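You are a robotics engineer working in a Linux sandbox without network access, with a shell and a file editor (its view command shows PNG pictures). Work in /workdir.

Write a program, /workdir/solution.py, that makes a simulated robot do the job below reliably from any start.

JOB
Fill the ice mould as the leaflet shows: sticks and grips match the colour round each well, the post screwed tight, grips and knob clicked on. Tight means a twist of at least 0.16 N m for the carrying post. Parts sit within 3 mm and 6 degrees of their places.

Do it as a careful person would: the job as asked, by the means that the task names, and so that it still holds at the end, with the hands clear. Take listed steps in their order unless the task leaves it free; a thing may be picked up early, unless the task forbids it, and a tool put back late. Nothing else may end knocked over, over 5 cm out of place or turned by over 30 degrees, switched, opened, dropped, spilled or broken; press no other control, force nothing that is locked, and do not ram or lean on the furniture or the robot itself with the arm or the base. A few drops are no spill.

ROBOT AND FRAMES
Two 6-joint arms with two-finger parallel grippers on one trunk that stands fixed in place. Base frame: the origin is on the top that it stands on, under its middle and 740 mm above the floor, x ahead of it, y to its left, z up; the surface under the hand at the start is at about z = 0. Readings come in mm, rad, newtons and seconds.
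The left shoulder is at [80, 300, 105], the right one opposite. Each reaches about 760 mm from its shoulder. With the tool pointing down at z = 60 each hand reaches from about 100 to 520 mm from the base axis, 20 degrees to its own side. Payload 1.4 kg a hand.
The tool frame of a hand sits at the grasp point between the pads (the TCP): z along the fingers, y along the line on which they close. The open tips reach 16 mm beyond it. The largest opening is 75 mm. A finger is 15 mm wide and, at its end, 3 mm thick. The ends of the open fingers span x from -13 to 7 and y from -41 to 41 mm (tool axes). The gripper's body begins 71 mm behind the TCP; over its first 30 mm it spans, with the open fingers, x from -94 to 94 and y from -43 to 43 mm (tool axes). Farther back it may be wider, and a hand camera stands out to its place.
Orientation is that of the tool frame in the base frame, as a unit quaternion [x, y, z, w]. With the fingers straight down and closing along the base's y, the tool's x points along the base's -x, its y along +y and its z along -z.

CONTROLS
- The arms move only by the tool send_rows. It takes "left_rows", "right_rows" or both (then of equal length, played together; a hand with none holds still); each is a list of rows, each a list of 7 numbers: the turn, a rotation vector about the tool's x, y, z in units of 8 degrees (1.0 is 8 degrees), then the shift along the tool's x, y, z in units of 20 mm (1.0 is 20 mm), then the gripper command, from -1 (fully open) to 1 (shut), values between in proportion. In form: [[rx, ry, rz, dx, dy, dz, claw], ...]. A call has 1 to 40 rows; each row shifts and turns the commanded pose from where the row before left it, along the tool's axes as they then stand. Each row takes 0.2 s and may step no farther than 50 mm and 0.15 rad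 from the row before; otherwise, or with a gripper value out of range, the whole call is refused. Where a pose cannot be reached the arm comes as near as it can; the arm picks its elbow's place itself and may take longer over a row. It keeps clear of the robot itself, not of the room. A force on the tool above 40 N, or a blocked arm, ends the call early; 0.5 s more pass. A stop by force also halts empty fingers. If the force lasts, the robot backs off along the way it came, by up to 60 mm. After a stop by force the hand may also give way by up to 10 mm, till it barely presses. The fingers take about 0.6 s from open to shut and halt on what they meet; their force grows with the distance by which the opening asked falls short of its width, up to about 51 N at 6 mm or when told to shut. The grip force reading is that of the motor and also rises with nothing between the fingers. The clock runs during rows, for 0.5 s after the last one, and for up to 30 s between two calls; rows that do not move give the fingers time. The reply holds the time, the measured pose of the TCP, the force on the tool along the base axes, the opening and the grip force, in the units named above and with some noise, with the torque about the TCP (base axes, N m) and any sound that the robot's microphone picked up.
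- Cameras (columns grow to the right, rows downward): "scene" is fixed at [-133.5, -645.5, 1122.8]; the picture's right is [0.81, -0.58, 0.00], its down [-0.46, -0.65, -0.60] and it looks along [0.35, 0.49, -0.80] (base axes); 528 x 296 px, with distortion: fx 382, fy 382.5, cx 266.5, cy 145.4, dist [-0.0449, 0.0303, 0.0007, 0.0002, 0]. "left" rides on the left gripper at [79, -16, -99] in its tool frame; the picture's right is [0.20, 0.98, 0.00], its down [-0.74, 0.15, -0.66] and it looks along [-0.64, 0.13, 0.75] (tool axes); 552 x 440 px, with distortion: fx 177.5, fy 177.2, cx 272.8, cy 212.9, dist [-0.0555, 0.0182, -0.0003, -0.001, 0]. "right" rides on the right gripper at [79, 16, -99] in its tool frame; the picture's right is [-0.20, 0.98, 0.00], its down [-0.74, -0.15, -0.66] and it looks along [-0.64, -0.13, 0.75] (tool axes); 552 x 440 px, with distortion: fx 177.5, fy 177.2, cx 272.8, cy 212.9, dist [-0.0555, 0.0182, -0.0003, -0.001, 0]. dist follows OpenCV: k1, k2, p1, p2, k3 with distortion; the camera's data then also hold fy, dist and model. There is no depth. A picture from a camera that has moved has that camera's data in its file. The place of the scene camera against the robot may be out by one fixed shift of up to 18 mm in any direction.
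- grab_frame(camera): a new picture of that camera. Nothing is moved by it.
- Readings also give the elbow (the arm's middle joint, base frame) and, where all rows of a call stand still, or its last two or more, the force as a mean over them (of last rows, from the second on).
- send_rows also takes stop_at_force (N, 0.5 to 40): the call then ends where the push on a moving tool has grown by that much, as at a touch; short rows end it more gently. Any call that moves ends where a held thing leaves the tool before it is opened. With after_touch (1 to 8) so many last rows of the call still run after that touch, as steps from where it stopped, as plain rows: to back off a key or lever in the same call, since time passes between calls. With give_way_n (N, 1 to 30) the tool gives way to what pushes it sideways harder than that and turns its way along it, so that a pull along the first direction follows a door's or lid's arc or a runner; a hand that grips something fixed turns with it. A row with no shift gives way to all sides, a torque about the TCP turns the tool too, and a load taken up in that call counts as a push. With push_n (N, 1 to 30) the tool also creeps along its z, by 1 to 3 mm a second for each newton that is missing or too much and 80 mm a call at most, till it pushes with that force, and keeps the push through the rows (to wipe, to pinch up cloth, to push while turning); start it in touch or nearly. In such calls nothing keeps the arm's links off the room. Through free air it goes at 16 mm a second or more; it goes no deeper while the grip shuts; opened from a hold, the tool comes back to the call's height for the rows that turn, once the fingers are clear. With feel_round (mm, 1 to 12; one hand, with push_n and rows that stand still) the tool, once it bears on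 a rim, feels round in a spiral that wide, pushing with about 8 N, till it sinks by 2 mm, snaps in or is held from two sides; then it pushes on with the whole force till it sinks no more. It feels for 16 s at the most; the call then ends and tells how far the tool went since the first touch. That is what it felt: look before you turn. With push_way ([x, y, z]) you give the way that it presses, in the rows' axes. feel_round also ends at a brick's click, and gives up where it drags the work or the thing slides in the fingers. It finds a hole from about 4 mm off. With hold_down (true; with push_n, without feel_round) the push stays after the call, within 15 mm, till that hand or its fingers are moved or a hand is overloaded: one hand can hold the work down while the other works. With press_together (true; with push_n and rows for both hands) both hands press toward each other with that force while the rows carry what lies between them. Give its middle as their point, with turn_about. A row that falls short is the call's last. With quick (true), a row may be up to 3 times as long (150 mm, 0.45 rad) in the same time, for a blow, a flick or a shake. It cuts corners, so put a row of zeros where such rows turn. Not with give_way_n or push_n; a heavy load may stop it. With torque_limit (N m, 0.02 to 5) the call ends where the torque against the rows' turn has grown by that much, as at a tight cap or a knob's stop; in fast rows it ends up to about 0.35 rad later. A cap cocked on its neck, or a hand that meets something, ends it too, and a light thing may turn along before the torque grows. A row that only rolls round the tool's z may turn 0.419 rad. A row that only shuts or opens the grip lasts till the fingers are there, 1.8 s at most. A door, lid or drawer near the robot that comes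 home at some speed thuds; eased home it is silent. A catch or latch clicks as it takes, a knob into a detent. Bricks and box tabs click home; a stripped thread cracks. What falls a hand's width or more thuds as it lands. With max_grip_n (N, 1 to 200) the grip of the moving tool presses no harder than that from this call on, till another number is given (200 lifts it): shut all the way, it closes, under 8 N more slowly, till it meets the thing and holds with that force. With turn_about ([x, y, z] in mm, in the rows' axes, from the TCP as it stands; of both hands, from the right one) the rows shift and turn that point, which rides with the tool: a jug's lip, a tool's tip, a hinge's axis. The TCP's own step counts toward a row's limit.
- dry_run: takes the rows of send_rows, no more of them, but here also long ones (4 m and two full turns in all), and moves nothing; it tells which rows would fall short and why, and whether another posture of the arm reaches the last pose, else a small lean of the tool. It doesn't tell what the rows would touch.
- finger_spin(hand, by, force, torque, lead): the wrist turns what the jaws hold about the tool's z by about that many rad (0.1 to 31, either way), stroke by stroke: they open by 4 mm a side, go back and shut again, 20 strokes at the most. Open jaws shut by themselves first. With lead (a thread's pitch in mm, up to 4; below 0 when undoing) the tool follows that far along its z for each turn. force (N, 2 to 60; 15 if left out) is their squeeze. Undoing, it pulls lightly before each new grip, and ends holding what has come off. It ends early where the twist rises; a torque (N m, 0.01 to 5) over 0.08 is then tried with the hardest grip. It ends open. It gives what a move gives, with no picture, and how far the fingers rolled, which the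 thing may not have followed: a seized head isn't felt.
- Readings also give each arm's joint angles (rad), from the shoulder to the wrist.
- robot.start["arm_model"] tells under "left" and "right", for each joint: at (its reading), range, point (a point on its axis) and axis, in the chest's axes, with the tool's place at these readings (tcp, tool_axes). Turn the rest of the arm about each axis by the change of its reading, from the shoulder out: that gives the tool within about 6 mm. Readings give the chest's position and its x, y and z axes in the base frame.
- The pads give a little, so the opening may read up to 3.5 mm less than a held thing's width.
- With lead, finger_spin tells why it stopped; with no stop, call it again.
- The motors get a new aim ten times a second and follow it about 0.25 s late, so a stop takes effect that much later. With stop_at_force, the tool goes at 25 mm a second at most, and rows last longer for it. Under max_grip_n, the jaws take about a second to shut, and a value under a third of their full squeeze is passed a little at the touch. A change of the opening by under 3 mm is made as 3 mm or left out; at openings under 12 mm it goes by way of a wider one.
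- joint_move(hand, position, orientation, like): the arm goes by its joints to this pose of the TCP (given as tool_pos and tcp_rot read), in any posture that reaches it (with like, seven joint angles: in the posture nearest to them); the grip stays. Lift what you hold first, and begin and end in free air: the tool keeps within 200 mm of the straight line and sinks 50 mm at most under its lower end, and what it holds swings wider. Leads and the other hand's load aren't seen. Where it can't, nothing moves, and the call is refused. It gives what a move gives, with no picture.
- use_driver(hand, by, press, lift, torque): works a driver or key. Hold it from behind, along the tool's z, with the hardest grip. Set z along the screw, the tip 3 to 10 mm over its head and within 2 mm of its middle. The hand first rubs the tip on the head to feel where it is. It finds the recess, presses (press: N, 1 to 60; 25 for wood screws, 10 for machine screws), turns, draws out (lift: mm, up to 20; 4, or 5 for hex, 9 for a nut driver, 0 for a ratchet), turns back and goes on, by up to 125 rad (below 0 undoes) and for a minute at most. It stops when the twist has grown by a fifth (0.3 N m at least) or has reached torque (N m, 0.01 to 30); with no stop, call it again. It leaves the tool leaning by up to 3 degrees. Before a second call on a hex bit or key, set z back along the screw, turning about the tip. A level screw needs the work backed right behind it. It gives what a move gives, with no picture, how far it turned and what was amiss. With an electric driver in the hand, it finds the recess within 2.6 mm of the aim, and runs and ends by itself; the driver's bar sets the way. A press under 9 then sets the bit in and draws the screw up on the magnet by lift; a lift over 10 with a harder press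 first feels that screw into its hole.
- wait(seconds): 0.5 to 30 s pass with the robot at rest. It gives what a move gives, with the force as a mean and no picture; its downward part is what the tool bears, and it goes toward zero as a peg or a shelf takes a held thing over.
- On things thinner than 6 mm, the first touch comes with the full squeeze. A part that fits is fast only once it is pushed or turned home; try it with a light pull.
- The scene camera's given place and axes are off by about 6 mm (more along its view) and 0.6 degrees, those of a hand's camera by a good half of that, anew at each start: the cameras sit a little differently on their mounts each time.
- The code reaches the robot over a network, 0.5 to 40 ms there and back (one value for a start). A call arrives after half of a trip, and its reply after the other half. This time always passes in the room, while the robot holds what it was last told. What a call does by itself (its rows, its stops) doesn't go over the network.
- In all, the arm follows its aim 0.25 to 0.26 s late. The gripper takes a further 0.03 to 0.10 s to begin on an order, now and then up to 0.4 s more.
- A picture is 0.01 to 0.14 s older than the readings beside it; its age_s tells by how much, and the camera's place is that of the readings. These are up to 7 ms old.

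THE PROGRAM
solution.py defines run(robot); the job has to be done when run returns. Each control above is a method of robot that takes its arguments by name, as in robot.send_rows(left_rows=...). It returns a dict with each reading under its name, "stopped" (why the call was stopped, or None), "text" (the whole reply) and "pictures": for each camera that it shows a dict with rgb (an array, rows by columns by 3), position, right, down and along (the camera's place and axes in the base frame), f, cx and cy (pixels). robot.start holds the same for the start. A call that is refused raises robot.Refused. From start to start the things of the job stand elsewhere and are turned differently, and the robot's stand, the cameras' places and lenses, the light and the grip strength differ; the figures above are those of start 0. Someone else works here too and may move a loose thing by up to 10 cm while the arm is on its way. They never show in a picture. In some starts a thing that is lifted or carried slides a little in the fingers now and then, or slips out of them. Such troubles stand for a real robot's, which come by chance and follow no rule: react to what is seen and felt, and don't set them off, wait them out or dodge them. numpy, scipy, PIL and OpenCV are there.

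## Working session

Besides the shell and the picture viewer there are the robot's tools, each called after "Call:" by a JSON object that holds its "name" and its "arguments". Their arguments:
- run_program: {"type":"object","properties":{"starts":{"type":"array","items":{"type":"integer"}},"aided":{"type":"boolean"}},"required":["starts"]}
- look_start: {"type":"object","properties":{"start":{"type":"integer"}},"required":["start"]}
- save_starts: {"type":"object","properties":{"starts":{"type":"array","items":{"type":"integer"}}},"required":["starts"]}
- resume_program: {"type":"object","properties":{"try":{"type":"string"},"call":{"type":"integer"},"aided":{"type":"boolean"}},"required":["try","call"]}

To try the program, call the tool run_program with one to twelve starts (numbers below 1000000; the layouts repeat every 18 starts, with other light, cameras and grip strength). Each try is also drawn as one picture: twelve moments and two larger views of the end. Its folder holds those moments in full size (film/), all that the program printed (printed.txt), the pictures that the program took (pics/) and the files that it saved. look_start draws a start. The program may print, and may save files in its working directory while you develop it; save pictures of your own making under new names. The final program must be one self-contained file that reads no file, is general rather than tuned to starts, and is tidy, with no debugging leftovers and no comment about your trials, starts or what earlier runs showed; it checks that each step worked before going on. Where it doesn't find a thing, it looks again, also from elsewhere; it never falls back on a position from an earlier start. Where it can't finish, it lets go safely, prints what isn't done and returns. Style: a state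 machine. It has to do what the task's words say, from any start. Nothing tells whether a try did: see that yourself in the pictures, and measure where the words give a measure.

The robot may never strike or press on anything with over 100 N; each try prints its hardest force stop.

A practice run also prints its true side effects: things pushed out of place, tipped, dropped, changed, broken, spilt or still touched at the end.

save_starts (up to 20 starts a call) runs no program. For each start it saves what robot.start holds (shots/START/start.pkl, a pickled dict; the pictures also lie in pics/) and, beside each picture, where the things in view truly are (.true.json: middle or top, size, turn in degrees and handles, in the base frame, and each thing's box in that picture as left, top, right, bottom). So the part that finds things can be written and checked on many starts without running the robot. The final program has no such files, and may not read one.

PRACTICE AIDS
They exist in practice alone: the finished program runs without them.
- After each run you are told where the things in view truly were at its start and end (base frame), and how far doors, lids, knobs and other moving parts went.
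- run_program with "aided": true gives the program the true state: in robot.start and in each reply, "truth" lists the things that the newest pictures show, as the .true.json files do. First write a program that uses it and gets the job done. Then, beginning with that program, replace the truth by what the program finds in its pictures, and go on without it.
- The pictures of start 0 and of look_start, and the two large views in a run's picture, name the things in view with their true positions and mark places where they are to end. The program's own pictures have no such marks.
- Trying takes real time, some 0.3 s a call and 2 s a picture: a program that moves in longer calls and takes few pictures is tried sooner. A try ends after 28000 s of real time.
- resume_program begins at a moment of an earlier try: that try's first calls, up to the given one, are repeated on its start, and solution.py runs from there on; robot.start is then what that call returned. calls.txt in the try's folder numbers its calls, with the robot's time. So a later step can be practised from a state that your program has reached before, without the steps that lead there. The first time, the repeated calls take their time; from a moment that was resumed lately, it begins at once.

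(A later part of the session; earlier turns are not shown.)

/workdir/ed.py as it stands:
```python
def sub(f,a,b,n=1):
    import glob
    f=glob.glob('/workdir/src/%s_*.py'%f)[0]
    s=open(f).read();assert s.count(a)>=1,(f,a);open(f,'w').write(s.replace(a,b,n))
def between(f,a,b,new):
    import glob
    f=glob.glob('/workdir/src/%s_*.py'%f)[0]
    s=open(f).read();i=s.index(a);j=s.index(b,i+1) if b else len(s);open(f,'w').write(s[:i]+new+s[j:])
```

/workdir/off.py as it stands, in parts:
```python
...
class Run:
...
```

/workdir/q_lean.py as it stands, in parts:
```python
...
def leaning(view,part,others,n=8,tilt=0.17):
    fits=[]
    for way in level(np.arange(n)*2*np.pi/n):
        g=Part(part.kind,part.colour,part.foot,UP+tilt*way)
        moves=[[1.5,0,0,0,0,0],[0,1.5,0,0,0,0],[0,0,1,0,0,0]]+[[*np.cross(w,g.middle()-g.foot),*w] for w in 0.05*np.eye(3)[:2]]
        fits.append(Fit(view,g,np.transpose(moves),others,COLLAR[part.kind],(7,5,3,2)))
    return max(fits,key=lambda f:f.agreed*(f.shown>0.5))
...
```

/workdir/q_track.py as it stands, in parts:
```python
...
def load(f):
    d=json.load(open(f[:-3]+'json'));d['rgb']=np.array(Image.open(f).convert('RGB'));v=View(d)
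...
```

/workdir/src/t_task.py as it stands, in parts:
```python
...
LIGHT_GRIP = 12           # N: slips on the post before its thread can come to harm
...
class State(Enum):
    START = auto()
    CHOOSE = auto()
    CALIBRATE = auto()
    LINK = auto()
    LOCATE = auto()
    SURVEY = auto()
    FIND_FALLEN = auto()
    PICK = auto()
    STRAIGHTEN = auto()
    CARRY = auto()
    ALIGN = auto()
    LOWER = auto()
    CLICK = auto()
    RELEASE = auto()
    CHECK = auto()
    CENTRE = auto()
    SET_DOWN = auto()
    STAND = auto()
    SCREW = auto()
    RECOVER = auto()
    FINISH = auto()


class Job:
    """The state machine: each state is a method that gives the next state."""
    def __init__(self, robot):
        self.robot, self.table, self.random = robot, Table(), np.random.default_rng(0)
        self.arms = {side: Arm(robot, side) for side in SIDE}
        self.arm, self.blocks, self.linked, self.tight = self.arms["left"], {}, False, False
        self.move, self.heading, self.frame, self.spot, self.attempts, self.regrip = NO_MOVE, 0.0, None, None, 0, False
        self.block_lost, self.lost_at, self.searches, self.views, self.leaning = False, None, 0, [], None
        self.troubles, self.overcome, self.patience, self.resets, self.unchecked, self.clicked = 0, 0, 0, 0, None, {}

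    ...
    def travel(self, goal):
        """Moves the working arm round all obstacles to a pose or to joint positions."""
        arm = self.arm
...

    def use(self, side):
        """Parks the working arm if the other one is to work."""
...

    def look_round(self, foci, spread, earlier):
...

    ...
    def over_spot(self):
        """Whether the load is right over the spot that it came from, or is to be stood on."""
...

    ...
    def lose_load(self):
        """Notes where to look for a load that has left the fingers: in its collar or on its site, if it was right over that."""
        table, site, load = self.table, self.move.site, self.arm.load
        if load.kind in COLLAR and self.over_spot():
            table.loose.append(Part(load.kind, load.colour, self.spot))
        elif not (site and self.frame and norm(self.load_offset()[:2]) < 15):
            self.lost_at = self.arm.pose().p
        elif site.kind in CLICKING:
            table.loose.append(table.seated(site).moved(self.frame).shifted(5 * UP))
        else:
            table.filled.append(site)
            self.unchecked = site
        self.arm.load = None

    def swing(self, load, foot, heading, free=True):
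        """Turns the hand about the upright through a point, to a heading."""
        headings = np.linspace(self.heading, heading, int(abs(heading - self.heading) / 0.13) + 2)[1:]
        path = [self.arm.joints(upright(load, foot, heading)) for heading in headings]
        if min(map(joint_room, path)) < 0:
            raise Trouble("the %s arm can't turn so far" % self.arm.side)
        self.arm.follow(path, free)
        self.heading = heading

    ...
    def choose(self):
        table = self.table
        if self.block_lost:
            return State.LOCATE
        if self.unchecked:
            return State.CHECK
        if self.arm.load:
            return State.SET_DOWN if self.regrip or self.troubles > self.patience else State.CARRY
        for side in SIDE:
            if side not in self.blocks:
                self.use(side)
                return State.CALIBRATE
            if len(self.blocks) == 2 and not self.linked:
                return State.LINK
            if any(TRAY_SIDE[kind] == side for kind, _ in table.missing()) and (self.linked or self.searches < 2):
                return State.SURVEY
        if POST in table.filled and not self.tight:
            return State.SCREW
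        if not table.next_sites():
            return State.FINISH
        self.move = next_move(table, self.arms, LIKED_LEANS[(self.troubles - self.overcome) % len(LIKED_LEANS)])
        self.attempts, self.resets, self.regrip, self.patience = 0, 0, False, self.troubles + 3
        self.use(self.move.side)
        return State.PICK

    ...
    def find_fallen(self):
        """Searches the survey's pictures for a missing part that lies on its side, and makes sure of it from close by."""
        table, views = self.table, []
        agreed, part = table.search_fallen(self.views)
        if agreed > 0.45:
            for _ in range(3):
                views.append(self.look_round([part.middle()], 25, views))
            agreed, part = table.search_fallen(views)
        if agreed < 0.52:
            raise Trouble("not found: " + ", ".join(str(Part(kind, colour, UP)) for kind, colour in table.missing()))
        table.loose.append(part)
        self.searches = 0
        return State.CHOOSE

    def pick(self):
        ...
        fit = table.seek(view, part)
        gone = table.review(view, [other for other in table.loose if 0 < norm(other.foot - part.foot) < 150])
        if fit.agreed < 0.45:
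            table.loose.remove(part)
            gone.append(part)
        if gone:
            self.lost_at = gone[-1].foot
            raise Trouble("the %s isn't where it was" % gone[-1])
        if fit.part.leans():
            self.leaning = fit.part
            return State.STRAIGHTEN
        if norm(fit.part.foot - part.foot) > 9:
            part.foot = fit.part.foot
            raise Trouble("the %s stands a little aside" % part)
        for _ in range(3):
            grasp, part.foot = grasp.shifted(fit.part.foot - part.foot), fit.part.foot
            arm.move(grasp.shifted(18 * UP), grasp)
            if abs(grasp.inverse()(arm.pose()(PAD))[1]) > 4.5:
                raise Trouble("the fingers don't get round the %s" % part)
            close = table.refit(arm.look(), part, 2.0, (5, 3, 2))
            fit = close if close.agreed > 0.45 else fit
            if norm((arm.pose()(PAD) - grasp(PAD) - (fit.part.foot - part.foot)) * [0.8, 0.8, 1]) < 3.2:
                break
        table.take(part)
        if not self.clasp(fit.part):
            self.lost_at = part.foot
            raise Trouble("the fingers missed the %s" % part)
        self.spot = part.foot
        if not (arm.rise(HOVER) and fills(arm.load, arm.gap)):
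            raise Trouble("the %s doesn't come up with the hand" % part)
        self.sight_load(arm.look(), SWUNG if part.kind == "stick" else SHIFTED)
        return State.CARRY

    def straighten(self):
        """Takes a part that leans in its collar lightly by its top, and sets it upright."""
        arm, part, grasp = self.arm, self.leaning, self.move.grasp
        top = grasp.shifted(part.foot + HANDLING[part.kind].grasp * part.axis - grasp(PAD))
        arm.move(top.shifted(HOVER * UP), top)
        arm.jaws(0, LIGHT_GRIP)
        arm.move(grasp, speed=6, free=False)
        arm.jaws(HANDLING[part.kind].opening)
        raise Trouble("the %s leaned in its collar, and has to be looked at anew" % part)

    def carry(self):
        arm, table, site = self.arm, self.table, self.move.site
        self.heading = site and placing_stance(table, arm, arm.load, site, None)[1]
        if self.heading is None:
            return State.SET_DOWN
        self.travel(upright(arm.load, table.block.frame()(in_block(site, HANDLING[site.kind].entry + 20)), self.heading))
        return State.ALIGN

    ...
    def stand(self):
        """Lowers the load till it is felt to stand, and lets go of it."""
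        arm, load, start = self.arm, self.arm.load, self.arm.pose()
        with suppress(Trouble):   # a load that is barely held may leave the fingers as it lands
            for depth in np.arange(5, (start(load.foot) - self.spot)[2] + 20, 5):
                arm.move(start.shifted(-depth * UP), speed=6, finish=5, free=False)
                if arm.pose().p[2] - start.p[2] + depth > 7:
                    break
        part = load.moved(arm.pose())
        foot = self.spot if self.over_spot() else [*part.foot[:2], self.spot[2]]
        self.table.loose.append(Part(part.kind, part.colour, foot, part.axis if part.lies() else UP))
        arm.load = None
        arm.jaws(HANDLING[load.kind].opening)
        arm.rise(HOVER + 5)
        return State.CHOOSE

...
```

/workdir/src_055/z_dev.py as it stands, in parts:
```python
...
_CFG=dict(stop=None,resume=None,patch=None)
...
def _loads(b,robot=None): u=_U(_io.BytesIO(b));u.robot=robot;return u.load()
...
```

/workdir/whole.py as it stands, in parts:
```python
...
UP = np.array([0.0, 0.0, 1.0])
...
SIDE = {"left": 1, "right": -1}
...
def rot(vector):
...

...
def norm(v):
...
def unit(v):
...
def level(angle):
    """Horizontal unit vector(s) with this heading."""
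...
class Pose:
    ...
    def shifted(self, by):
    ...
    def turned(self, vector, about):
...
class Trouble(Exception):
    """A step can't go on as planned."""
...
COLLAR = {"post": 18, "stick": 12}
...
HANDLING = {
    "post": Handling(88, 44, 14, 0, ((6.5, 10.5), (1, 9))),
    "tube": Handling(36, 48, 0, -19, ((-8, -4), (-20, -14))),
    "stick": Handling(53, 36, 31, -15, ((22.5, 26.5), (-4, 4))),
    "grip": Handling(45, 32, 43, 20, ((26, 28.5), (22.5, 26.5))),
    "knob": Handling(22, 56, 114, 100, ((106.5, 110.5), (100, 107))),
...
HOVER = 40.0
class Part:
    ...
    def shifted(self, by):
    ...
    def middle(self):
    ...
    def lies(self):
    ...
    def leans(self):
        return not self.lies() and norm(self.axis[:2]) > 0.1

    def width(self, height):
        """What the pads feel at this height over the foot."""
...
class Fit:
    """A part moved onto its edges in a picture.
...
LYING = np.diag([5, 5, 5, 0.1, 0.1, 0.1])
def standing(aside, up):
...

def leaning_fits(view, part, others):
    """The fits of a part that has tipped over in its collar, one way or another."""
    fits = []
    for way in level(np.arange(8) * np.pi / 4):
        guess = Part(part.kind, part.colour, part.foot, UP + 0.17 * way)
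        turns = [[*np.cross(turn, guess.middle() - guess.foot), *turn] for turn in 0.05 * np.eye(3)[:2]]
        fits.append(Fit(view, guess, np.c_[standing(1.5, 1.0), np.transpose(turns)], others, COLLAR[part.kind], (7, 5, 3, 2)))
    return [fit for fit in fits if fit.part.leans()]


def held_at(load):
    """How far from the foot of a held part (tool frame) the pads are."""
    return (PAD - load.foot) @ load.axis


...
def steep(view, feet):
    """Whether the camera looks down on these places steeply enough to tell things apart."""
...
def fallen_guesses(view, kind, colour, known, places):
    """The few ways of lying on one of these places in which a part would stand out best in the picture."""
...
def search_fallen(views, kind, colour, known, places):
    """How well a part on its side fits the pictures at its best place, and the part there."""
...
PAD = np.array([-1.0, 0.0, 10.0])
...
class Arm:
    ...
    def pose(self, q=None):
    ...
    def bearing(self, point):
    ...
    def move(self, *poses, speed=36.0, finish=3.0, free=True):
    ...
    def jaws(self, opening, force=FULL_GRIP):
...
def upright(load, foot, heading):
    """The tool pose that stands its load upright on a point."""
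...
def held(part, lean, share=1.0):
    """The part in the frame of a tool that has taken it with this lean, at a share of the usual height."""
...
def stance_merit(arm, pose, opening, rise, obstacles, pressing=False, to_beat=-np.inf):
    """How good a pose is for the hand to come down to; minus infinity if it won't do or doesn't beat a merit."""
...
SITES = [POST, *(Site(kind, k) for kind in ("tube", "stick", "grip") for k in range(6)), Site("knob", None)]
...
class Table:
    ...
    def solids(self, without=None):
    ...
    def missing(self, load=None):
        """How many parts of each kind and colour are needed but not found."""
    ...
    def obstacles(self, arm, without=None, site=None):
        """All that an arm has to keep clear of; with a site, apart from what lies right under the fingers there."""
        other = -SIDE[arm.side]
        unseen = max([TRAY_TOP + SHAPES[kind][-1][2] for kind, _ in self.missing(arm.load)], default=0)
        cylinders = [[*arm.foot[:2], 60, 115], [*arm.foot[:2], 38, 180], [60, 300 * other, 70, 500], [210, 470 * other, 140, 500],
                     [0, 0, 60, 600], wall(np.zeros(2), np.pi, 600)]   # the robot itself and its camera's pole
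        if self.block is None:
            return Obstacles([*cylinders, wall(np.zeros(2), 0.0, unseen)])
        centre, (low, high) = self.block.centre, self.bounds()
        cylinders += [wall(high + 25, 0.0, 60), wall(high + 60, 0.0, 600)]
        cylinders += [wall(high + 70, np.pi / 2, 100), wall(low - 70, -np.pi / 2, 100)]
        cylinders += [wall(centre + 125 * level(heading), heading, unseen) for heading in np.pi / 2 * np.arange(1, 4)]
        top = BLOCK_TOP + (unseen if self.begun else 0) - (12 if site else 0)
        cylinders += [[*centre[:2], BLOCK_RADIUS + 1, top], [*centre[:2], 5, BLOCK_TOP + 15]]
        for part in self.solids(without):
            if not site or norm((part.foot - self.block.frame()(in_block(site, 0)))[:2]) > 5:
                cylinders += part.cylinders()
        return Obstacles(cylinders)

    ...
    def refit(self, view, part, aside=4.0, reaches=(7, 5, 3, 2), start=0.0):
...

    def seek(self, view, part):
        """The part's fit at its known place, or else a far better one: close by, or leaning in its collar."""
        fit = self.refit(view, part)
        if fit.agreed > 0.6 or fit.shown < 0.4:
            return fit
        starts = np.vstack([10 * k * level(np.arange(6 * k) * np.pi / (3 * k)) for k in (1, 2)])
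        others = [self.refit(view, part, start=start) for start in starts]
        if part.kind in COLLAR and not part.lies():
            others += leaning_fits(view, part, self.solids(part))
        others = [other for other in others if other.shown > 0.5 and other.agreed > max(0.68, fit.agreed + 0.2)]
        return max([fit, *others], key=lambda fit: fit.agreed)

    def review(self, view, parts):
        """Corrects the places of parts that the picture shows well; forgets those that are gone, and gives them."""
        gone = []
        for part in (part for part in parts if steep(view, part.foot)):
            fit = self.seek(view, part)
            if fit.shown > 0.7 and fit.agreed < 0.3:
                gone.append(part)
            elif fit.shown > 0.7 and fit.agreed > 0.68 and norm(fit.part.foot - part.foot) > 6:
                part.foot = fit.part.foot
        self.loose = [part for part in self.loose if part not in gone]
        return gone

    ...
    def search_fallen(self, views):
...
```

View /workdir/view/a.png

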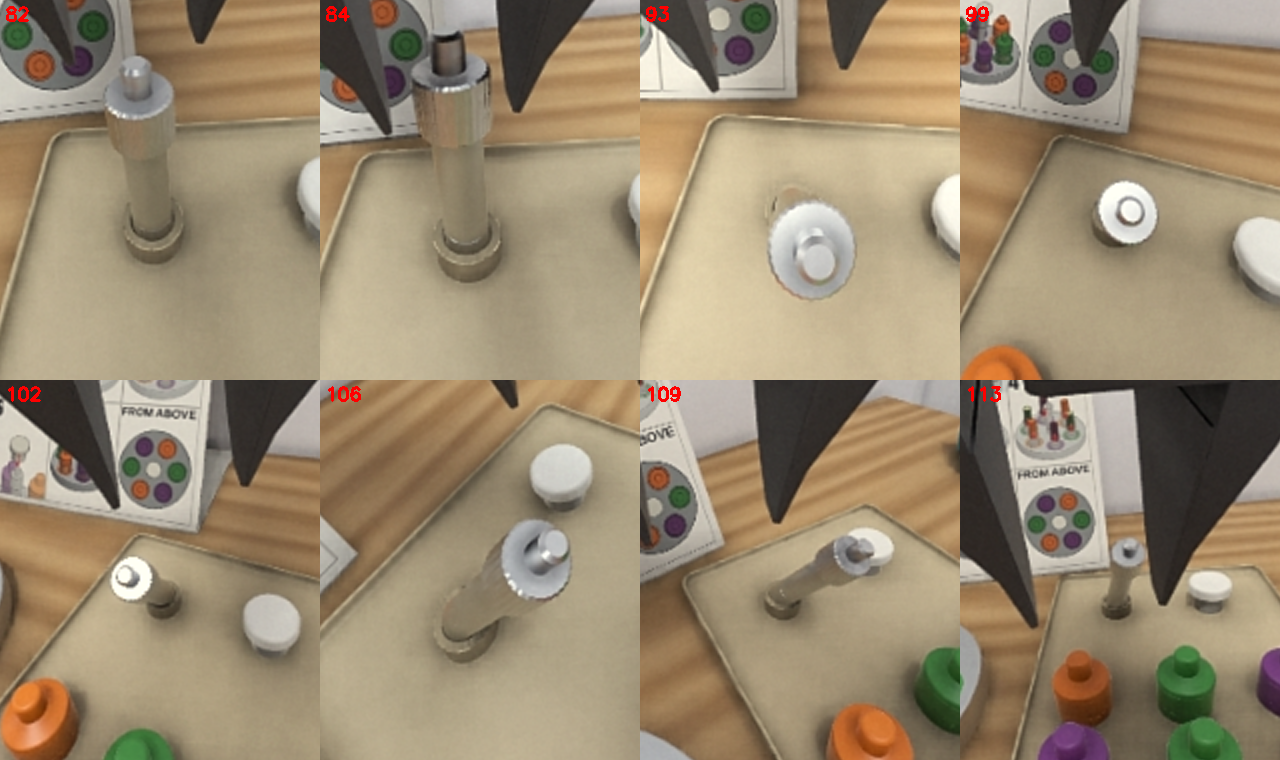

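```bash
cd /workdir && sed -n 288,382p src/c_parts.py; grep -n "def route" -A48 src/f_plan.py; grep -n "def viewpoint" -A32 src/f_plan.py; cat cfg_drop.py; sed -n 55,131p src/z_dev.py | cut -c1-220
```

```text
def standout(view, kind, colour, feet):
    """How well a part standing on each of the feet would stand out in the picture, and how far that counts."""
    radius, low, high = {"post": (13.6, 100, 100), "stick": (10.7, 14, 56), "knob": (21, 27, 31)}.get(kind, max(SHAPES[kind]))
    u = unit((view.pose.p - feet) * [1, 1, 0])[:, None]
    v = np.cross(UP, u)
    heights = np.linspace(low, high, 4)

    def mean(image, places):
        a, b, z = np.array(places).T[:, :, None]
        at = view.pixels(feet[:, None] + a * u + b * v + z * UP)
        seen = view.sees(at)
        return (view.sample(image, at) * seen).sum(1) / (seen.sum(1) + 1e-6), seen.mean(1)

    r, out, like = 0.65 * radius, radius + 5, likeness(view.rgb, kind, colour)
    inside, seen = mean(like, [(0, b, z) for b in (-r, r) for z in heights] + [(r, 0, low), (-r, 0, high), (0, 0, high)])
    behind = [(-out, 0, high), (-0.7 * out, 0.7 * out, high), (-0.7 * out, -0.7 * out, high)]
    outside, _ = mean(like, [(0, b, z) for b in (-out, out) for z in heights] + behind + [(out, 0, -2)] * 2)
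    score = inside - outside
    if kind == "post":
        shade = np.log(view.rgb.mean(2) + 10)
        shaft, beside = ([(0, b, z) for b in (-w, w) for z in (20, 35, 50, 65)] for w in (6, 16))
        score = 0.6 * score + np.clip(mean(shade, beside)[0] - mean(shade, shaft)[0], -0.3, 0.3)
    return score, (seen > 0.3) * seen ** 2


def steep(view, feet):
    """Whether the camera looks down on these places steeply enough to tell things apart."""
    toward = view.pose.p - feet
    return (toward[..., 2] > 0.62 * norm(toward)) & view.sees(view.pixels(feet + 25 * UP))


def search_parts(views, kind, colour, count, known, feet):
    """Up to so many parts of one kind that stand on any of these places, apart from the known ones."""
    total, weight = np.zeros(len(feet)), np.zeros(len(feet))
    for view in views:
        near = np.flatnonzero(steep(view, feet))
        score, counts = standout(view, kind, colour, feet[near])
        total[near] += score * counts
        weight[near] += counts
    score, found = total / (weight + 0.6), []
    for part in known:
        score[norm((feet - part.foot)[:, :2]) < part.radius + 8] = 0
    for _ in range(count + 14):
        best = score.argmax()
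        if len(found) == count or score[best] < 0.12:
            break
        fits = [Fit(view, Part(kind, colour, feet[best]), standing(4, 1.5), [*known, *found], COLLAR.get(kind, -1), (7, 5, 3, 2))
                for view in views if steep(view, feet[best])]
        weights = np.array([fit.shown ** 3 / norm(fit.covariance.diagonal()) ** 0.25 for fit in fits]) + 1e-9
        agreed = weights @ [fit.agreed for fit in fits] / weights.sum() if fits else 0.0
        good = agreed > (0.55 if colour else 0.66) and max(fit.shown for fit in fits) > 0.6
        score[norm(feet - feet[best]) < (32 if good else 14)] = 0
        if good:
            weights *= [fit.agreed ** 4 for fit in fits]
            found.append(Part(kind, colour, weights @ [fit.part.foot for fit in fits] / weights.sum()))
    return found


def fallen_guesses(view, kind, colour, known, places):
    """The few ways of lying on one of these places in which a part would stand out best in the picture."""
    model, like = Part(kind, colour, np.zeros(3)), likeness(view.rgb, kind, colour)
    middles = places + 0.85 * model.radius * UP
    at = view.pixels(middles)
    middles = middles[steep(view, middles) & view.shows(middles, at, known, 3.0) & (view.sample(like, at) > 0.2)]
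    axes, heights = level(np.arange(36) * np.pi / 18), np.linspace(0.1, 0.9, 7) * model.height
    radii = np.array([next(radius for radius, _, high in model.shape if height < high) for height in heights])[:, None]
    score, guesses = np.zeros((len(middles), len(axes))), []
    for k, axis in enumerate(axes):
        centres = middles[:, None] + (heights - model.height / 2)[:, None] * axis
        aside = unit(np.cross(axis, view.pose.p - middles))[:, None]
        for way in (aside, -aside):
            inside, outside = view.pixels(centres + way * radii / 2), view.pixels(centres + way * (radii + 5))
            contrast = np.minimum(norm(view.sample(view.rgb, inside) - view.sample(view.rgb, outside)) / 40, 1)
            score[:, k] += (contrast * view.sample(like, inside) * view.sees(outside)).mean(1)
    while len(guesses) < 16 and score.max(initial=0) > 0.4:
        m, k = np.unravel_index(score.argmax(), score.shape)
        score[np.ix_(norm(middles - middles[m]) < 10, axes @ axes[k] > 0.9)] = 0
        guesses.append(Part(kind, colour, middles[m] - axes[k] * model.height / 2, axes[k]))
    return guesses


def search_fallen(views, kind, colour, known, places):
    """How well a part on its side fits the pictures at its best place, and the part there."""
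    return max((fit_fallen(views[k:] + views[:k], guess, known) for k, view in enumerate(views)
                for guess in fallen_guesses(view, kind, colour, known, places)), key=lambda found: found[0], default=(0.0, None))


def fit_fallen(views, part, known):
    """How well a lying part fits the pictures, in which it is fitted one after the other, and where it then is."""
    views, spread, fits = [view for view in views if steep(view, part.middle())], LYING, []
    for view in 2 * views:
        fits.append(Fit(view, part, spread, known, -1, (7, 5, 3, 2)))
        part, spread = fits[-1].part, np.linalg.cholesky(fits[-1].covariance + 0.03 * LYING ** 2)
    fits = fits[len(views):]
    return sum(fit.agreed * fit.shown for fit in fits) / (sum(fit.shown for fit in fits) + 0.3) * part.lies(), part
28:def route(arm, goal, obstacles, random):
29-    """Corners of a short joint path to the goal along which the hand and its load keep clear."""
30-    shape, ends = arm.shape(), np.array([arm.at(), goal])
31-    end_poses = [arm.pose(q) for q in ends]
32-    end_room = [obstacles.clearance(pose(shape)) for pose in end_poses]
33-    scale = np.array([400.0, 400, 350, 220, 200, 130])
34-    raised = [arm.joints(pose.shifted(lift * UP)) for pose in end_poses for lift in (20, 45, 75, 110)]
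35-    raised += [arm.joints(end_poses[0].toward(end_poses[1], share).shifted(lift * UP))
36-               for share in (0.25, 0.5, 0.75) for lift in (0, 45, 100)]
37-
38-    def free(q):
39-        pose = arm.pose(q)
40-        near_ends = [room - 1.5 + margin / 160 * max(norm(pose.p - end.p) - 25, 0) for room, end in zip(end_room, end_poses)]
41-        return obstacles.clearance(pose(shape)) >= min(margin, *near_ends)
42-
43-    def open_between(a, b):
44-        count = int(norm((b - a) * scale) / 9) + 1
45-        return all(free(a + (b - a) * ((k * 0.618 + 0.5) % 1)) for k in range(count + count // 2))
46-
47-    for margin, count in TRANSIT_MARGINS:
48-        if open_between(*ends):
49-            return [goal]
50-        nodes = [*ends, *(q for q in raised if joint_room(q) > 0.05 and free(q))]
51-        for _ in range(30 * count):
52-            if len(nodes) == count:
53-                break
54-            q = ends[0] + np.clip(random.uniform(-0.3, 1.3), 0, 1) * (ends[1] - ends[0])
55-            q = nodes[random.integers(len(nodes))] if random.random() < 0.3 else q
56-            q = q + random.normal(size=6) * random.uniform(10, 50 + count / 5) / scale
57-            if joint_room(q) > 0.07 and free(q):
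58-                nodes.append(q)
59-        nodes, checked = np.array(nodes), set()
60-        cost = norm((nodes[:, None] - nodes) * scale) ** (1.0 + count / 600) + 40   # in a maze, short hops do better
61-        for _ in range(3 * count):
62-            length, before = dijkstra(cost, indices=0, return_predecessors=True)
63-            if length[1] >= 1e9:
64-                break
65-            path = [1]
66-            while path[-1]:
67-                path.append(before[path[-1]])
68-            for a, b in zip(path, path[1:]):
69-                if (a, b) not in checked and not open_between(nodes[a], nodes[b]):
70-                    cost[a, b] = cost[b, a] = 1e9
71-                    break
72-                checked.add((a, b))
73-            else:
74-                return list(nodes[path[-2::-1]])
75-    raise Trouble("no clear way for the %s arm" % arm.side)
76-
150:def viewpoint(arm, foci, spread, earlier, obstacles, random):
151-    """Joint positions from which the camera shows most of the table round some points, apart from the earlier views."""
152-    x, y = np.meshgrid(np.arange(110, 540, 30.0), np.arange(-600, 560, 30.0))
153-    cells, foci = np.stack([x, y, np.full_like(x, TRAY_TOP)], -1).reshape(-1, 3), np.array(foci)
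154-    wanted = np.exp(-(norm((cells[:, None] - foci)[..., :2]).min(1) / spread) ** 2 / 2)
155-    for view in earlier:
156-        wanted *= 1 - 0.8 * shown_well(view, cells, view.pose)
157-    shape, best = arm.shape(), (0.0, None)
158-    for _ in range(400):
159-        place = random.uniform([130, foci[:, 1].min() - 1.5 * spread, 110], [440, foci[:, 1].max() + 1.5 * spread, 250])
160-        pose = Pose(place, attitude(arm.bearing(place) + random.uniform(-1.0, 1.0), random.uniform(0.0, 0.5)))
161-        q, camera = arm.joints(pose), pose @ arm.mount
162-        if joint_room(q) < 0.12:
163-            continue
164-        gain = wanted @ shown_well(arm.view, cells, camera) / (1 + 0.08 * norm(q - arm.at()))
165-        gain *= np.prod([1 - np.exp(-(norm(camera.p - view.pose.p) / 60) ** 2) for view in earlier])
166-        if gain > best[0] and obstacles.clearance(pose(shape)) > 26:
167-            best = (gain, q)
168-    if best[1] is None:
169-        raise Trouble("the %s arm has no place to look from" % arm.side)
170-    return best[1]
171-
172-
173-def shown_well(view, cells, camera):
174-    """From 0 to 1, how well a camera at this pose shows things that stand on the cells."""
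175-    toward = camera.p - cells
176-    aside = 14 * unit(np.cross(UP, toward))
177-    inside = [view.sees(view.pixels(cells + height * UP + s * aside, camera)) for height in (10, 55, 105) for s in (1, -1)]
178-    return np.mean(inside, 0) ** 3 * (toward[:, 2] > 0.66 * norm(toward)) * np.minimum(240 / norm(toward), 1)
179-
180-
181-def calibration_poses(arm, block, done, count, obstacles, random):
182-    """Joint positions, as unlike each other and the done ones as can be, from which the rings are in view."""
_dropped=set()
import zlib
def _stop(j,s):
    mode=zlib.crc32(str(j.robot.start['left_tool_pos']).encode())%2
    when=State.LOWER if mode else State.CARRY
    if s is when and j.arm.load.kind not in _dropped and (mode==0 or j.arm.load.kind!='post') and len(j.table.filled) in (0,3,9,15,19):
        _dropped.add(j.arm.load.kind);print('TEST: drop',when.name,j.arm.load);j.arm.jaws(HANDLING[j.arm.load.kind].opening);j.arm.jaws(0)
    return j.robot.t>1800 or j.troubles>14
_CFG["stop"]=_stop
    Arm.rock=_rock
    press=Arm.press
    def _press(s,q,f): press(s,q,f);print('      #%d press'%s.robot.n,f[-1],s.pose().p-s.pose(q).p,'F',s.force,'T',s.torque,s.sounds)
    Arm.press=_press
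    jaws=Arm.jaws
    def _jaws(s,*a): p=s.pose().p;jaws(s,*a);print('      #%d jaws'%s.robot.n,a,'gap',s.gap,'moved',s.pose().p-p,'F',s.force,'T',s.torque)
    Arm.jaws=_jaws
    cal=Arm.calibrate
    def _cal(s,si,f):
        r=cal(s,si,f);print('      cal',len(si),'misfit %.2f'%r[1].max(),r[0].centre,'%.1f'%np.degrees(r[0].turn),s.offsets*1000,s.base(s.foot)[2].round(1));return r
    Arm.calibrate=_cal
    init=Fit.__init__
    def _init(s,view,part,*a,**k):
        init(s,view,part,*a,**k);fr=_sys._getframe(1);who=fr.f_code.co_name
        while who in('refit','seek'): fr=fr.f_back;who=fr.f_code.co_name
        if who=='fit_seated': fr=fr.f_back;who=fr.f_code.co_name
        f2=_sys._getframe(2)
        if f2.f_code.co_name=='seek' and f2.f_lineno!=f2.f_code.co_firstlineno+2: return
        if who in('pick','check','centre') or who=='review' and s.agreed<.5 and s.shown>.5: print('      fit[%s] %s shown %.2f agreed %.2f moved'%(who,part,s.shown,s.agreed),s.part.foot-part.foot)
    Fit.__init__=_init
    global fit_load
    fl=fit_load
    def fit_load(v,tool,load,so,settle,knocked):
        r=fl(v,tool,load,so,settle,knocked);d=r.foot-load.foot
        if norm(d)>0: print('      load moved along %.1f across %.1f y %.1f pivot %.1f'%(d@load.axis,d@np.cross([0,1,0],load.axis),d[1],np.degrees(np.cross(load.axis,r.axis)[1])))
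        return r
    sf=Table.search_fallen
    def _sf(s,v): r=sf(s,v);print('      search_fallen %.2f'%r[0],r[1] and (str(r[1]),r[1].middle(),r[1].axis));return r
    Table.search_fallen=_sf
    sight=Job.sight
    def _sight(s,**k):
        b=s.table.block;v=sight(s,**k);t=''
        if s.arm.load and s.move.site:
            f=s.arm.pose()(s.arm.load.foot);tr=_true(s,s.arm.load.kind,f);t='offset %s'%s.load_offset()+(' true-seen %s tilt %s'%(tr[0]-f,tr[1]) if tr else '')
        print('      #%d sight dblock'%s.robot.n,s.frame.p-b.centre,'tilt',(1000*s.frame.R[:2,2]).round(),t);return v
    Job.sight=_sight
    def wrapstate(st):
        fn=getattr(Job,st.name.lower())
        def f(s,*a):
            r=s.robot
            if _sys._getframe(1).f_code.co_name=='run':
                r.note('state',state=st.name,job=_dumps(s));m=s.move;x=''
                if st is State.PICK: x='%s %s at %s -> %s merit %.0f lean %.0f'%(m.side,m.part,m.part.foot,m.site or m.spot,m.merit,np.degrees(np.arccos(-m.grasp.R[2,2])))
                if st is not State.CHOOSE: print('#%d t=%.0f %s'%(r.n,r.t,st.name),x)
                if _CFG['stop'] and _CFG['stop'](s,st): return None
            o=fn(s,*a)
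            if st is State.SURVEY:
                for p in s.table.loose: print('     ',p,p.foot)
            if st is State.FIND_FALLEN: p=s.table.loose[-1];print('      fallen',p,p.middle(),p.axis,_true(s,p.kind,p.foot))
            if st is State.PICK and s.arm.load: print('      load',s.arm.load.foot,s.arm.load.axis)
            if st is State.CHECK:
                p=s.table.seated(s.move.site or POST).moved(s.frame);tr=_true(s,p.kind,p.foot)
                if tr: print('      TRUE',tr[2],tr[0]-p.foot,'z',tr[0][2],'tilt',tr[1])
            return o
        setattr(Job,st.name.lower(),f)
    for st in State: wrapstate(st)
def _resumed(rec):
    name,n=_CFG['resume'];f=open(sorted(_glob.glob('/workdir/runs/%s*/rec.pkl'%name))[0],'rb');got=None
    while True:
        try: x=_pickle.load(f)
        except Exception: break
        if x[:2]==('note','state') and x[2]['n']==n and got is None: got=x[2]
    job=_loads(got['job'],rec);rec.n=n;st=State[got['state']]
    job.table.__dict__.setdefault('begun',True)
    for a in job.arms.values(): a.__dict__.setdefault('mishaps',[])
    for k,v in dict(spot=job.move.part.foot if job.move.part else None,unchecked=None,views=[],overcome=0,leaning=None,clicked={s:True for s in job.table.filled},patience=job.troubles+3).items(): job.__dict__.setdefault(
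    if _CFG['patch']: st=_CFG['patch'](job) or st
    job.run(st)
_run=globals().get('run')
def run(robot):
    import traceback
    t=_time.time();rec=_Rec(robot);out=_sys.stdout;_sys.stdout=open('log.txt','w',buffering=1);_instrument()
    try: _resumed(rec) if _CFG['resume'] else _run(rec)
    except Exception: traceback.print_exc(file=_sys.stdout)
    finally:
        _sys.stdout=out;L=open('log.txt').read().split('\n');print('\n'.join([l[:150] for l in L if re.match(r'[A-Z_]+: |Not done|The mould|\w*Error',l)][-12:]))
        print('real %.0f s, cpu %.0f s, %d calls, sim %.0f s'%(_time.time()-t,_time.process_time(),rec.n,rec.t))
```

```bash
cd /workdir && sed -n 77,149p src/f_plan.py; grep -n "def turned" -A8 src/a_geom.py; grep -n "def toward" -A5 src/a_geom.py; grep -n "^PAD\|^FULL_G" src/*.py; grep -h -B3 -A3 "little aside" runs/054_start224/log.txt | cut -c1-170
```

```text
# ---------------------------------------------------------------- choosing poses

BEST_STANCE = 19.0


def upright(load, foot, heading):
    """The tool pose that stands its load upright on a point."""
    across = unit(np.array([0.0, 1.0, 0.0]) - load.axis[1] * load.axis)
    R = rot_z(heading) @ np.array([np.cross(across, load.axis), across, load.axis])
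    return Pose(foot - R @ load.foot, R)


def toppled(load, part):
    """The tool pose that has its load where a lying part is, with the hand on the upper side."""
    heading = np.arctan2(part.axis[1], part.axis[0])
    pose = upright(load, part.foot, heading + np.pi * (load.axis[0] > 0))
    return pose.turned(np.arccos(part.axis[2]) * level(heading + np.pi / 2), part.foot)


def held(part, lean, share=1.0):
    """The part in the frame of a tool that has taken it with this lean, at a share of the usual height."""
    axis = attitude(0.0, lean).T @ UP
    return Part(part.kind, part.colour, PAD - share * HANDLING[part.kind].grasp * axis, axis)


def stance_merit(arm, pose, opening, rise, obstacles, pressing=False, to_beat=-np.inf):
    """How good a pose is for the hand to come down to; minus infinity if it won't do or doesn't beat a merit."""
    q = arm.joints(pose)
    if joint_room(q) < 0.035:
        return -np.inf
    lead = arm.lead(q, -30.0) if pressing else np.zeros(6)
    room = min(joint_room(q), joint_room(q + lead), joint_room(arm.joints(pose.shifted(rise * UP))))
    merit = 24 * min(room, 0.25) + 150 * min(room - 0.09, 0) - 10 * norm(lead[3:]) - 5 * arm.doubt(pose)
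    if room < 0.035 or merit + 13 <= to_beat:
        return -np.inf
    clearance = obstacles.clearance(pose(hand_points(arm.side, opening)))
    sight = obstacles.clearance(pose(np.linspace(PAD, arm.mount.p, 16)[4:]))
    merit += min(clearance, 13) + 2 * min(clearance - 6, 0) + 0.25 * np.clip(sight - 5, -12, 0)
    if clearance < 1.5 or merit <= to_beat or not arm.allows(pose) or (pressing and not arm.allows(arm.pose(q + lead))):
        return -np.inf
    return merit


def best_stance(arm, load, foot, rise, obstacles, pressing=False):
    """The merit of the best heading at which the hand can stand a load on a point from above, and that heading."""
    best = (-np.inf, None)
    for turn in sorted(np.arange(-2.3, 2.31, 0.115), key=abs):
        heading, cost = arm.bearing(foot) + turn, 1.2 * abs(turn)
        if best[0] >= BEST_STANCE - cost:
            break
        pose = upright(load, foot, heading)
        merit = stance_merit(arm, pose, HANDLING[load.kind].opening, rise, obstacles, pressing, best[0] + cost)
        if merit - cost > best[0]:
            best = (merit - cost, heading)
    return best


def widest_sweep(arm, post, obstacles):
    """How the arm can turn the post farthest in one stroke: the angle, the post in the tool's frame, the headings."""
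    hand, best = hand_points(arm.side, HANDLING["post"].opening), (0.0, None, None)
    for lean in np.arange(0.1, 0.9, 0.07):
        load, run = held(post, lean), []
        for heading in arm.bearing(post.foot) + np.arange(2.4, -2.5, -0.1):
            pose = upright(load, post.foot, heading)
            fits = joint_room(arm.joints(pose)) > 0.08 and obstacles.clearance(pose(hand)) > 12
            run = run + [heading] if fits else []
            if len(run) > 5 and run[0] - run[-1] > best[0] + 0.05:
                if joint_room(arm.joints(upright(load, post.foot + (HOVER + 5) * UP, np.mean(run)))) > 0.07:
                    best = (run[0] - run[-1], load, run)
    return best


89:    def turned(self, vector, about):
90-        R = rot(vector)
91-        return Pose(about + R @ (self.p - about), R @ self.R)
92-
93-    def toward(self, other, share):
94-        return Pose(self.p + share * (other.p - self.p), rot(share * rotvec(other.R @ self.R.T)) @ self.R)
95-
96-
97-STILL = Pose(np.zeros(3), np.eye(3))
93:    def toward(self, other, share):
94-        return Pose(self.p + share * (other.p - self.p), rot(share * rotvec(other.R @ self.R.T)) @ self.R)
95-
96-
97-STILL = Pose(np.zeros(3), np.eye(3))
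98-
src/d_hand.py:4:FULL_GAP = 75.0
src/d_hand.py:5:PAD = np.array([-1.0, 0.0, 10.0])
src/e_arm.py:7:FULL_GRIP = 200
      TRUE mould tube [-0.2   0.08 -1.32] z 10.0 tilt 0
#297 t=427 PICK right orange stick at [447.11  42.28   4.44] -> Site(kind='stick', well=0) merit 18 lean 26
      fit[pick] orange stick shown 1.00 agreed 0.13 moved [-0.41  2.76 -0.04]
PICK: the orange stick stands a little aside
#300 t=433 RECOVER 
      #301 follow* err [1.58 1.81 5.48] rot 17 F [-5.1 -4.1 -2.1] T [ 0.05 -0.1   0.  ] gap 35.6
      #302 jaws (40,) gap 39.5 moved [-2.01 -1.96 -5.64] F [-6.8 -6.4 -3.4] T [ 0.07 -0.07  0.01]
```

```bash
cd /workdir && python3 - <<'E'
from ed import sub,between
between('c','def leaning_fits(','def held_at(','''def tipping(part):
    """The likely moves of a part that leans in its collar: small shifts, and turns about its foot."""
    turns = [[*np.cross(turn, part.middle() - part.foot), *turn] for turn in 0.05 * np.eye(3)[:2]]
    return np.c_[standing(1.5, 2.0), np.transpose(turns)]


''')
sub('c','norm(self.axis[:2]) > 0.1','norm(self.axis[:2]) > 0.07')
between('c','def search_fallen(',None,'''def search_fallen(views, kind, colour, known, places):
    """How well a part on its side fits the pictures at its best place, and the part there."""
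    found = (fit_in_turn(views[k:] + views[:k], guess, LYING, known) for k, view in enumerate(views)
             for guess in fallen_guesses(view, kind, colour, known, places))
    return max(((agreed * part.lies(), part) for agreed, part in found), key=lambda found: found[0], default=(0.0, None))


def search_collar(views, part, known):
    """How well a part fits the pictures at its best lean in its collar, and the part there; it wedges higher as it leans."""
    turns, depth = 0.11 * np.array(list(product(range(-6, 7), range(-6, 7), [0]))), COLLAR[part.kind]
    guesses = [Part(part.kind, part.colour, part.foot + depth * norm(turn) * UP, rot(turn) @ UP)
               for turn in turns[norm(turns) < 0.7]]
    fits = [(k, Fit(view, guess, tipping(guess), known, depth, (7, 5, 3))) for k, view in enumerate(views) for guess in guesses]
    fits.sort(key=lambda item: -item[1].agreed * item[1].shown)
    return max((fit_in_turn(views[k:] + views[:k], fit.part, tipping(fit.part), known, depth) for k, fit in fits[:12]),
               key=lambda found: found[0])


def fit_in_turn(views, part, spread, known, sunk=-1.0):
    """How well a part fits the pictures, in which it is fitted one after the other, and where it then is."""
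    views, fits = [view for view in views if steep(view, part.middle())], []
    slack = 0.03 * spread @ spread.T + 1e-9 * np.eye(6)
    for view in 2 * views:
        fits.append(Fit(view, part, spread, known, sunk, (7, 5, 3, 2)))
        part, spread = fits[-1].part, np.linalg.cholesky(fits[-1].covariance + slack)
    fits = fits[len(views):]
    return sum(fit.agreed * fit.shown for fit in fits) / (sum(fit.shown for fit in fits) + 0.3), part

''')
sub('f','''def widest_sweep(''','''def straightening(arm, part, leaning, opening, obstacles):
    """The tool poses, alike against the part, at which it is taken as it leans and let go when it is upright."""
    turn = np.arccos(leaning.axis[2]) * unit(np.cross(UP, leaning.axis))
    best = (-np.inf, None)
    for lean, aside in product(np.arange(-0.1, 1.0, 0.12), np.arange(-3, 4) * 0.3):
        end = upright(held(part, lean), part.foot, arm.bearing(part.foot) + aside)
        poses, cost = (end.turned(turn, part.foot).shifted(leaning.foot - part.foot), end), abs(aside) + 4 * abs(lean - 0.4)
        merit = min(stance_merit(arm, pose, opening, 2 * HOVER, obstacles, to_beat=best[0] + cost) for pose in poses) - cost
        best = (merit, poses) if merit > best[0] else best
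    if best[1] is None:
        raise Trouble("the %s arm can't get at the leaning %s" % (arm.side, part))
    return best[1]


def widest_sweep(''')
sub('g','''self.missing(arm.load)]''','''self.missing(arm.load or without)]''')
between('g','    def seek(','    def review(','''    def seek(self, view, part):
        """The part's fit at its known place, or else a far better one close by."""
        fit = self.refit(view, part)
        if fit.agreed > 0.6 or fit.shown < 0.4:
            return fit
        starts = np.vstack([10 * k * level(np.arange(6 * k) * np.pi / (3 * k)) for k in (1, 2)])
        others = [self.refit(view, part, start=start) for start in starts]
        others = [other for other in others if other.shown > 0.5 and other.agreed > max(0.68, fit.agreed + 0.2)]
        return max([fit, *others], key=lambda fit: fit.agreed)

''')
sub('t','''    STRAIGHTEN = auto()
''','''    INSPECT = auto()
    STRAIGHTEN = auto()
''')
sub('t','''        self.block_lost, self.lost_at, self.searches, self.views, self.leaning = False, None, 0, [], None
''','''        self.block_lost, self.lost_at, self.searches, self.views, self.upset, self.leaning = False, None, 0, [], False, None
''')
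sub('t','''        if load.kind in COLLAR and self.over_spot():
            table.loose.append(Part(load.kind, load.colour, self.spot))
''','''        if load.kind in COLLAR and self.over_spot():
            self.upset, self.lost_at = True, self.spot
''')
sub('t','''    def swing(self''','''    def may_lean(self):
        """Whether the part that was taken last is missing, and is of a kind that can wedge in its collar."""
        part = self.move.part
        return part and part.kind in COLLAR and not part.lies() and (part.kind, part.colour) in self.table.missing()

    def swing(self''')
sub('t','''        for side in SIDE:
            if side not in self.blocks:''','''        if self.upset and self.may_lean():
            return State.INSPECT
        self.upset = False
        for side in SIDE:
            if side not in self.blocks:''')
sub('t','''        if agreed < 0.52:
            raise''','''        if agreed < 0.52:
            self.upset = True
            raise''')
sub('t','''        if fit.part.leans():
            self.leaning = fit.part
            return State.STRAIGHTEN
''','')
sub('t','''            self.lost_at = part.foot
            raise Trouble("the fingers missed the %s" % part)''','''            self.upset, self.lost_at = True, part.foot
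            raise Trouble("the fingers missed the %s" % part)''')
between('t','    def straighten(','    def carry(','''    def inspect(self):
        """Looks from three sides whether a part is back in its collar, and how it stands there."""
        part, views, self.upset = self.move.part, [], False
        self.use(self.move.side)
        for _ in range(3):
            views.append(self.look_round([part.foot], 35, views))
        agreed, self.leaning = search_collar(views, part, self.table.solids())
        if agreed < 0.55:
            raise Trouble("the %s isn't in its collar" % part)
        if self.leaning.leans():
            return State.STRAIGHTEN
        self.table.loose.append(part)
        self.lost_at, self.searches = None, 0
        return State.CHOOSE

    def straighten(self):
        """Takes a part that leans in its collar lightly by its top, and sets it upright."""
        arm, part, handling = self.arm, self.move.part, HANDLING[self.move.part.kind]
        arm.opening = handling.opening + 10
        start, end = straightening(arm, part, self.leaning, arm.opening, self.table.obstacles(arm, without=part))
        before = start.shifted(HOVER * self.leaning.axis)
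        self.travel(before.shifted(25 * UP))
        arm.move(before, start)
        arm.jaws(0, LIGHT_GRIP)
        if abs(arm.gap - part.width(handling.grasp)) > 7:
            raise Trouble("the fingers missed the leaning %s" % part)
        self.upset = True
        arm.move(end, speed=5, free=False)
        arm.jaws(handling.opening)
        raise Trouble("the %s leaned in its collar, and has to be looked at anew" % part)

''')
sub('t','''        self.table.loose.append(Part(part.kind, part.colour, foot, part.axis if part.lies() else UP))
''','''        if part.kind in COLLAR and not part.lies() and norm(foot - self.move.part.foot) < 8:
            self.upset, self.lost_at = True, self.spot
        else:
            self.table.loose.append(Part(part.kind, part.colour, foot, part.axis if part.lies() else UP))
''')
sub('z','''    sight=Job.sight
''','''    global search_collar
    sc=search_collar
    def search_collar(v,p,k):
        t=_time.process_time();r=sc(v,p,k);print('SEARCH_COLLAR: %.2f lean %.0f way %.0f foot'%(r[0],np.degrees(np.arccos(r[1].axis[2])),np.degrees(np.arctan2(*r[1].axis[1::-1]))),r[1].foot-p.foot,'mid',r[1].middle().round(),'cpu %.0f'%(_time.process_time()-t));return r
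    sight=Job.sight
''')
sub('z',"overcome=0,","overcome=0,upset=False,")
sub('z',"[-12:]","[-16:]")
E
cat > cfg_lean.py <<'E'
_done=set()
import zlib
def _stop(j,s):
    h=zlib.crc32(str(j.robot.start['left_tool_pos']).encode());arm=j.arm
    if s is State.SCREW:
        j.tight=True;j.table.filled+=[x for x in SITES if x.kind=='tube'];raise Trouble('TEST skip')
    if s is State.CARRY and arm.load.kind in COLLAR:
        kind=arm.load.kind
        if kind in _done: return kind=='stick'
        _done.add(kind)
        if kind=='post' and j.troubles: return False
        h=h if kind=='post' else h//97
        way=level((h%8)*np.pi/4);lean=(0.25,0.4,0.52)[h//8%3];foot=j.spot+(COLLAR[kind]-4)*lean*UP
        print('TEST: lean',kind,round(np.degrees(lean)),(h%8)*45)
        p=arm.pose();p=p.shifted(foot-p(arm.load.foot));arm.move(p,speed=8,free=False);turn=lean*np.cross(UP,way)
        try: arm.move(p.turned(turn/2,foot),p.turned(turn,foot),speed=6,free=False)
        except Trouble as e: print('TEST:',e)
        axis=arm.pose().R@arm.load.axis;arm.load=None;j.upset,j.lost_at=True,j.spot;arm.jaws(HANDLING[kind].opening+12)
        arm.move(arm.pose().shifted(40*axis),free=False);raise Trouble('TEST done')
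    return j.robot.t>750 or j.troubles>11
_CFG["stop"]=_stop
E
./mk.sh dev "$(cat cfg_lean.py)" && awk 'length>130{print FILENAME": "FNR": "length}' src/[a-t]_*.py; sed -n 28,54p src/z_dev.py | cut -c1-200; cat > q_sc.py <<'E'
from off import *
R=Run('054_start219');st=R.states
s=[x for x in st if x['state']=='PICK'][0];j=whole._loads(s['job']);ns=[k for k in R.looks if k<=s['n']][-3:]
V=[R.view(n) for n in ns];p=j.move.part;t=time.time();r=search_collar(V,p,j.table.solids(p));print(r[0],r[1].foot-p.foot,r[1].axis,time.time()-t)
e=p.shifted(np.array([-50.,40,0]));r=search_collar(V,e,j.table.solids(p));print('empty',r[0],r[1].foot-e.foot,r[1].axis)
class RB:
    def dry_run(s,**k): return {'text':''}
a=j.arms['right'];a.robot=RB()
for w in range(8):
    L=Part('post',None,p.foot+9*UP,rot(.57*np.cross(UP,level(w*np.pi/4)))@UP);t=time.time()
    s0,e0=straightening(a,p,L,54,j.table.obstacles(a,without=p));print(w*45,s0.R[:,2],e0.R[:,2],s0(PAD)-L.foot-88*L.axis,'%.1f s'%(time.time()-t))
E
OMP_NUM_THREADS=1 python3 q_sc.py
```

```text
            if r.get('truth'): s.truth=r['truth']
            ex=[l for l in r.get('text','').split('\n') if l and not l.startswith(('left_','right_','chest','time','taken','head')) and 'joints allow' not in l]
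            if name!='dry_run' and (ex or r.get('stopped')): print('   #%d %s:'%(s.n,name),r.get('stopped'),ex)
            return r
        return call
def _true(job,kind,near):
    """things of a kind near a point, in my block frame (z from the table)"""
    T=job.robot.truth or [];b=[t for t in T if 'block' in t['name']]
    if b: job.robot.tb=b[0]
    b=job.robot.__dict__.get('tb')
    if not b or job.table.block is None: return None
    B=job.table.block;tb=Block(*b['centre'][:2],B.turn+wrap(np.radians(b['yaw']+120)-B.turn,np.pi/3));G=B.frame()@tb.frame().inverse()
    L=[(G(np.array([*t['centre'][:2],t['foot_top_z'][0]],float)),t['tilt'],t['name']) for t in T if kind in t['name']]
    return min(L,key=lambda l:norm(l[0]-near)) if L else None
def _instrument():
    if 'Job' not in globals(): return
    look=Arm.look
    def _look(s):
        v=look(s);s.robot.note('look',data=_dumps(dict(side=s.side,pose=v.pose,tool=s.pose(),mount=s.mount,load=s.load,q=s.q,play=s.play,gap=s.gap)));return v
    Arm.look=_look
    follow=Arm.follow
    def _follow(s,path,free=True):
        follow(s,path,free);g=s.pose(path[-1]);p=s.pose()
        if not free or norm(p.p-g.p)>4: print('      #%d follow%s err'%(s.robot.n,'' if free else '*'),p.p-g.p,'rot %.0f'%(1000*norm(rotvec(p.R@g.R.T))),'F',s.force,'T',s.torque,'gap',s.gap)
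    Arm.follow=_follow
    rock=Arm.rock
    def _rock(s,*a): print('      ROCK',s.load.kind);rock(s,*a)
0.6995980793821814 [0.82 0.22 2.66] [-0.03 -0.01  1.  ] 6.205816030502319
empty 0.41922744819179203 [ 0.14 10.35 23.22] [-0.23 -0.36  0.91]
Traceback (most recent call last):
  File "/workdir/q_sc.py", line 11, in <module>
    s0,e0=straightening(a,p,L,54,j.table.obstacles(a,without=p));print(w*45,s0.R[:,2],e0.R[:,2],s0(PAD)-L.foot-88*L.axis,'%.1f s'%(time.time()-t))
          ~~~~~~~~~~~~~^^^^^^^^^^^^^^^^^^^^^^^^^^^^^^^^^^^^^^^^^
  File "/workdir/whole.py", line 1212, in straightening
    raise Trouble("the %s arm can't get at the leaning %s" % (arm.side, part))
whole.Trouble: the right arm can't get at the leaning post
```

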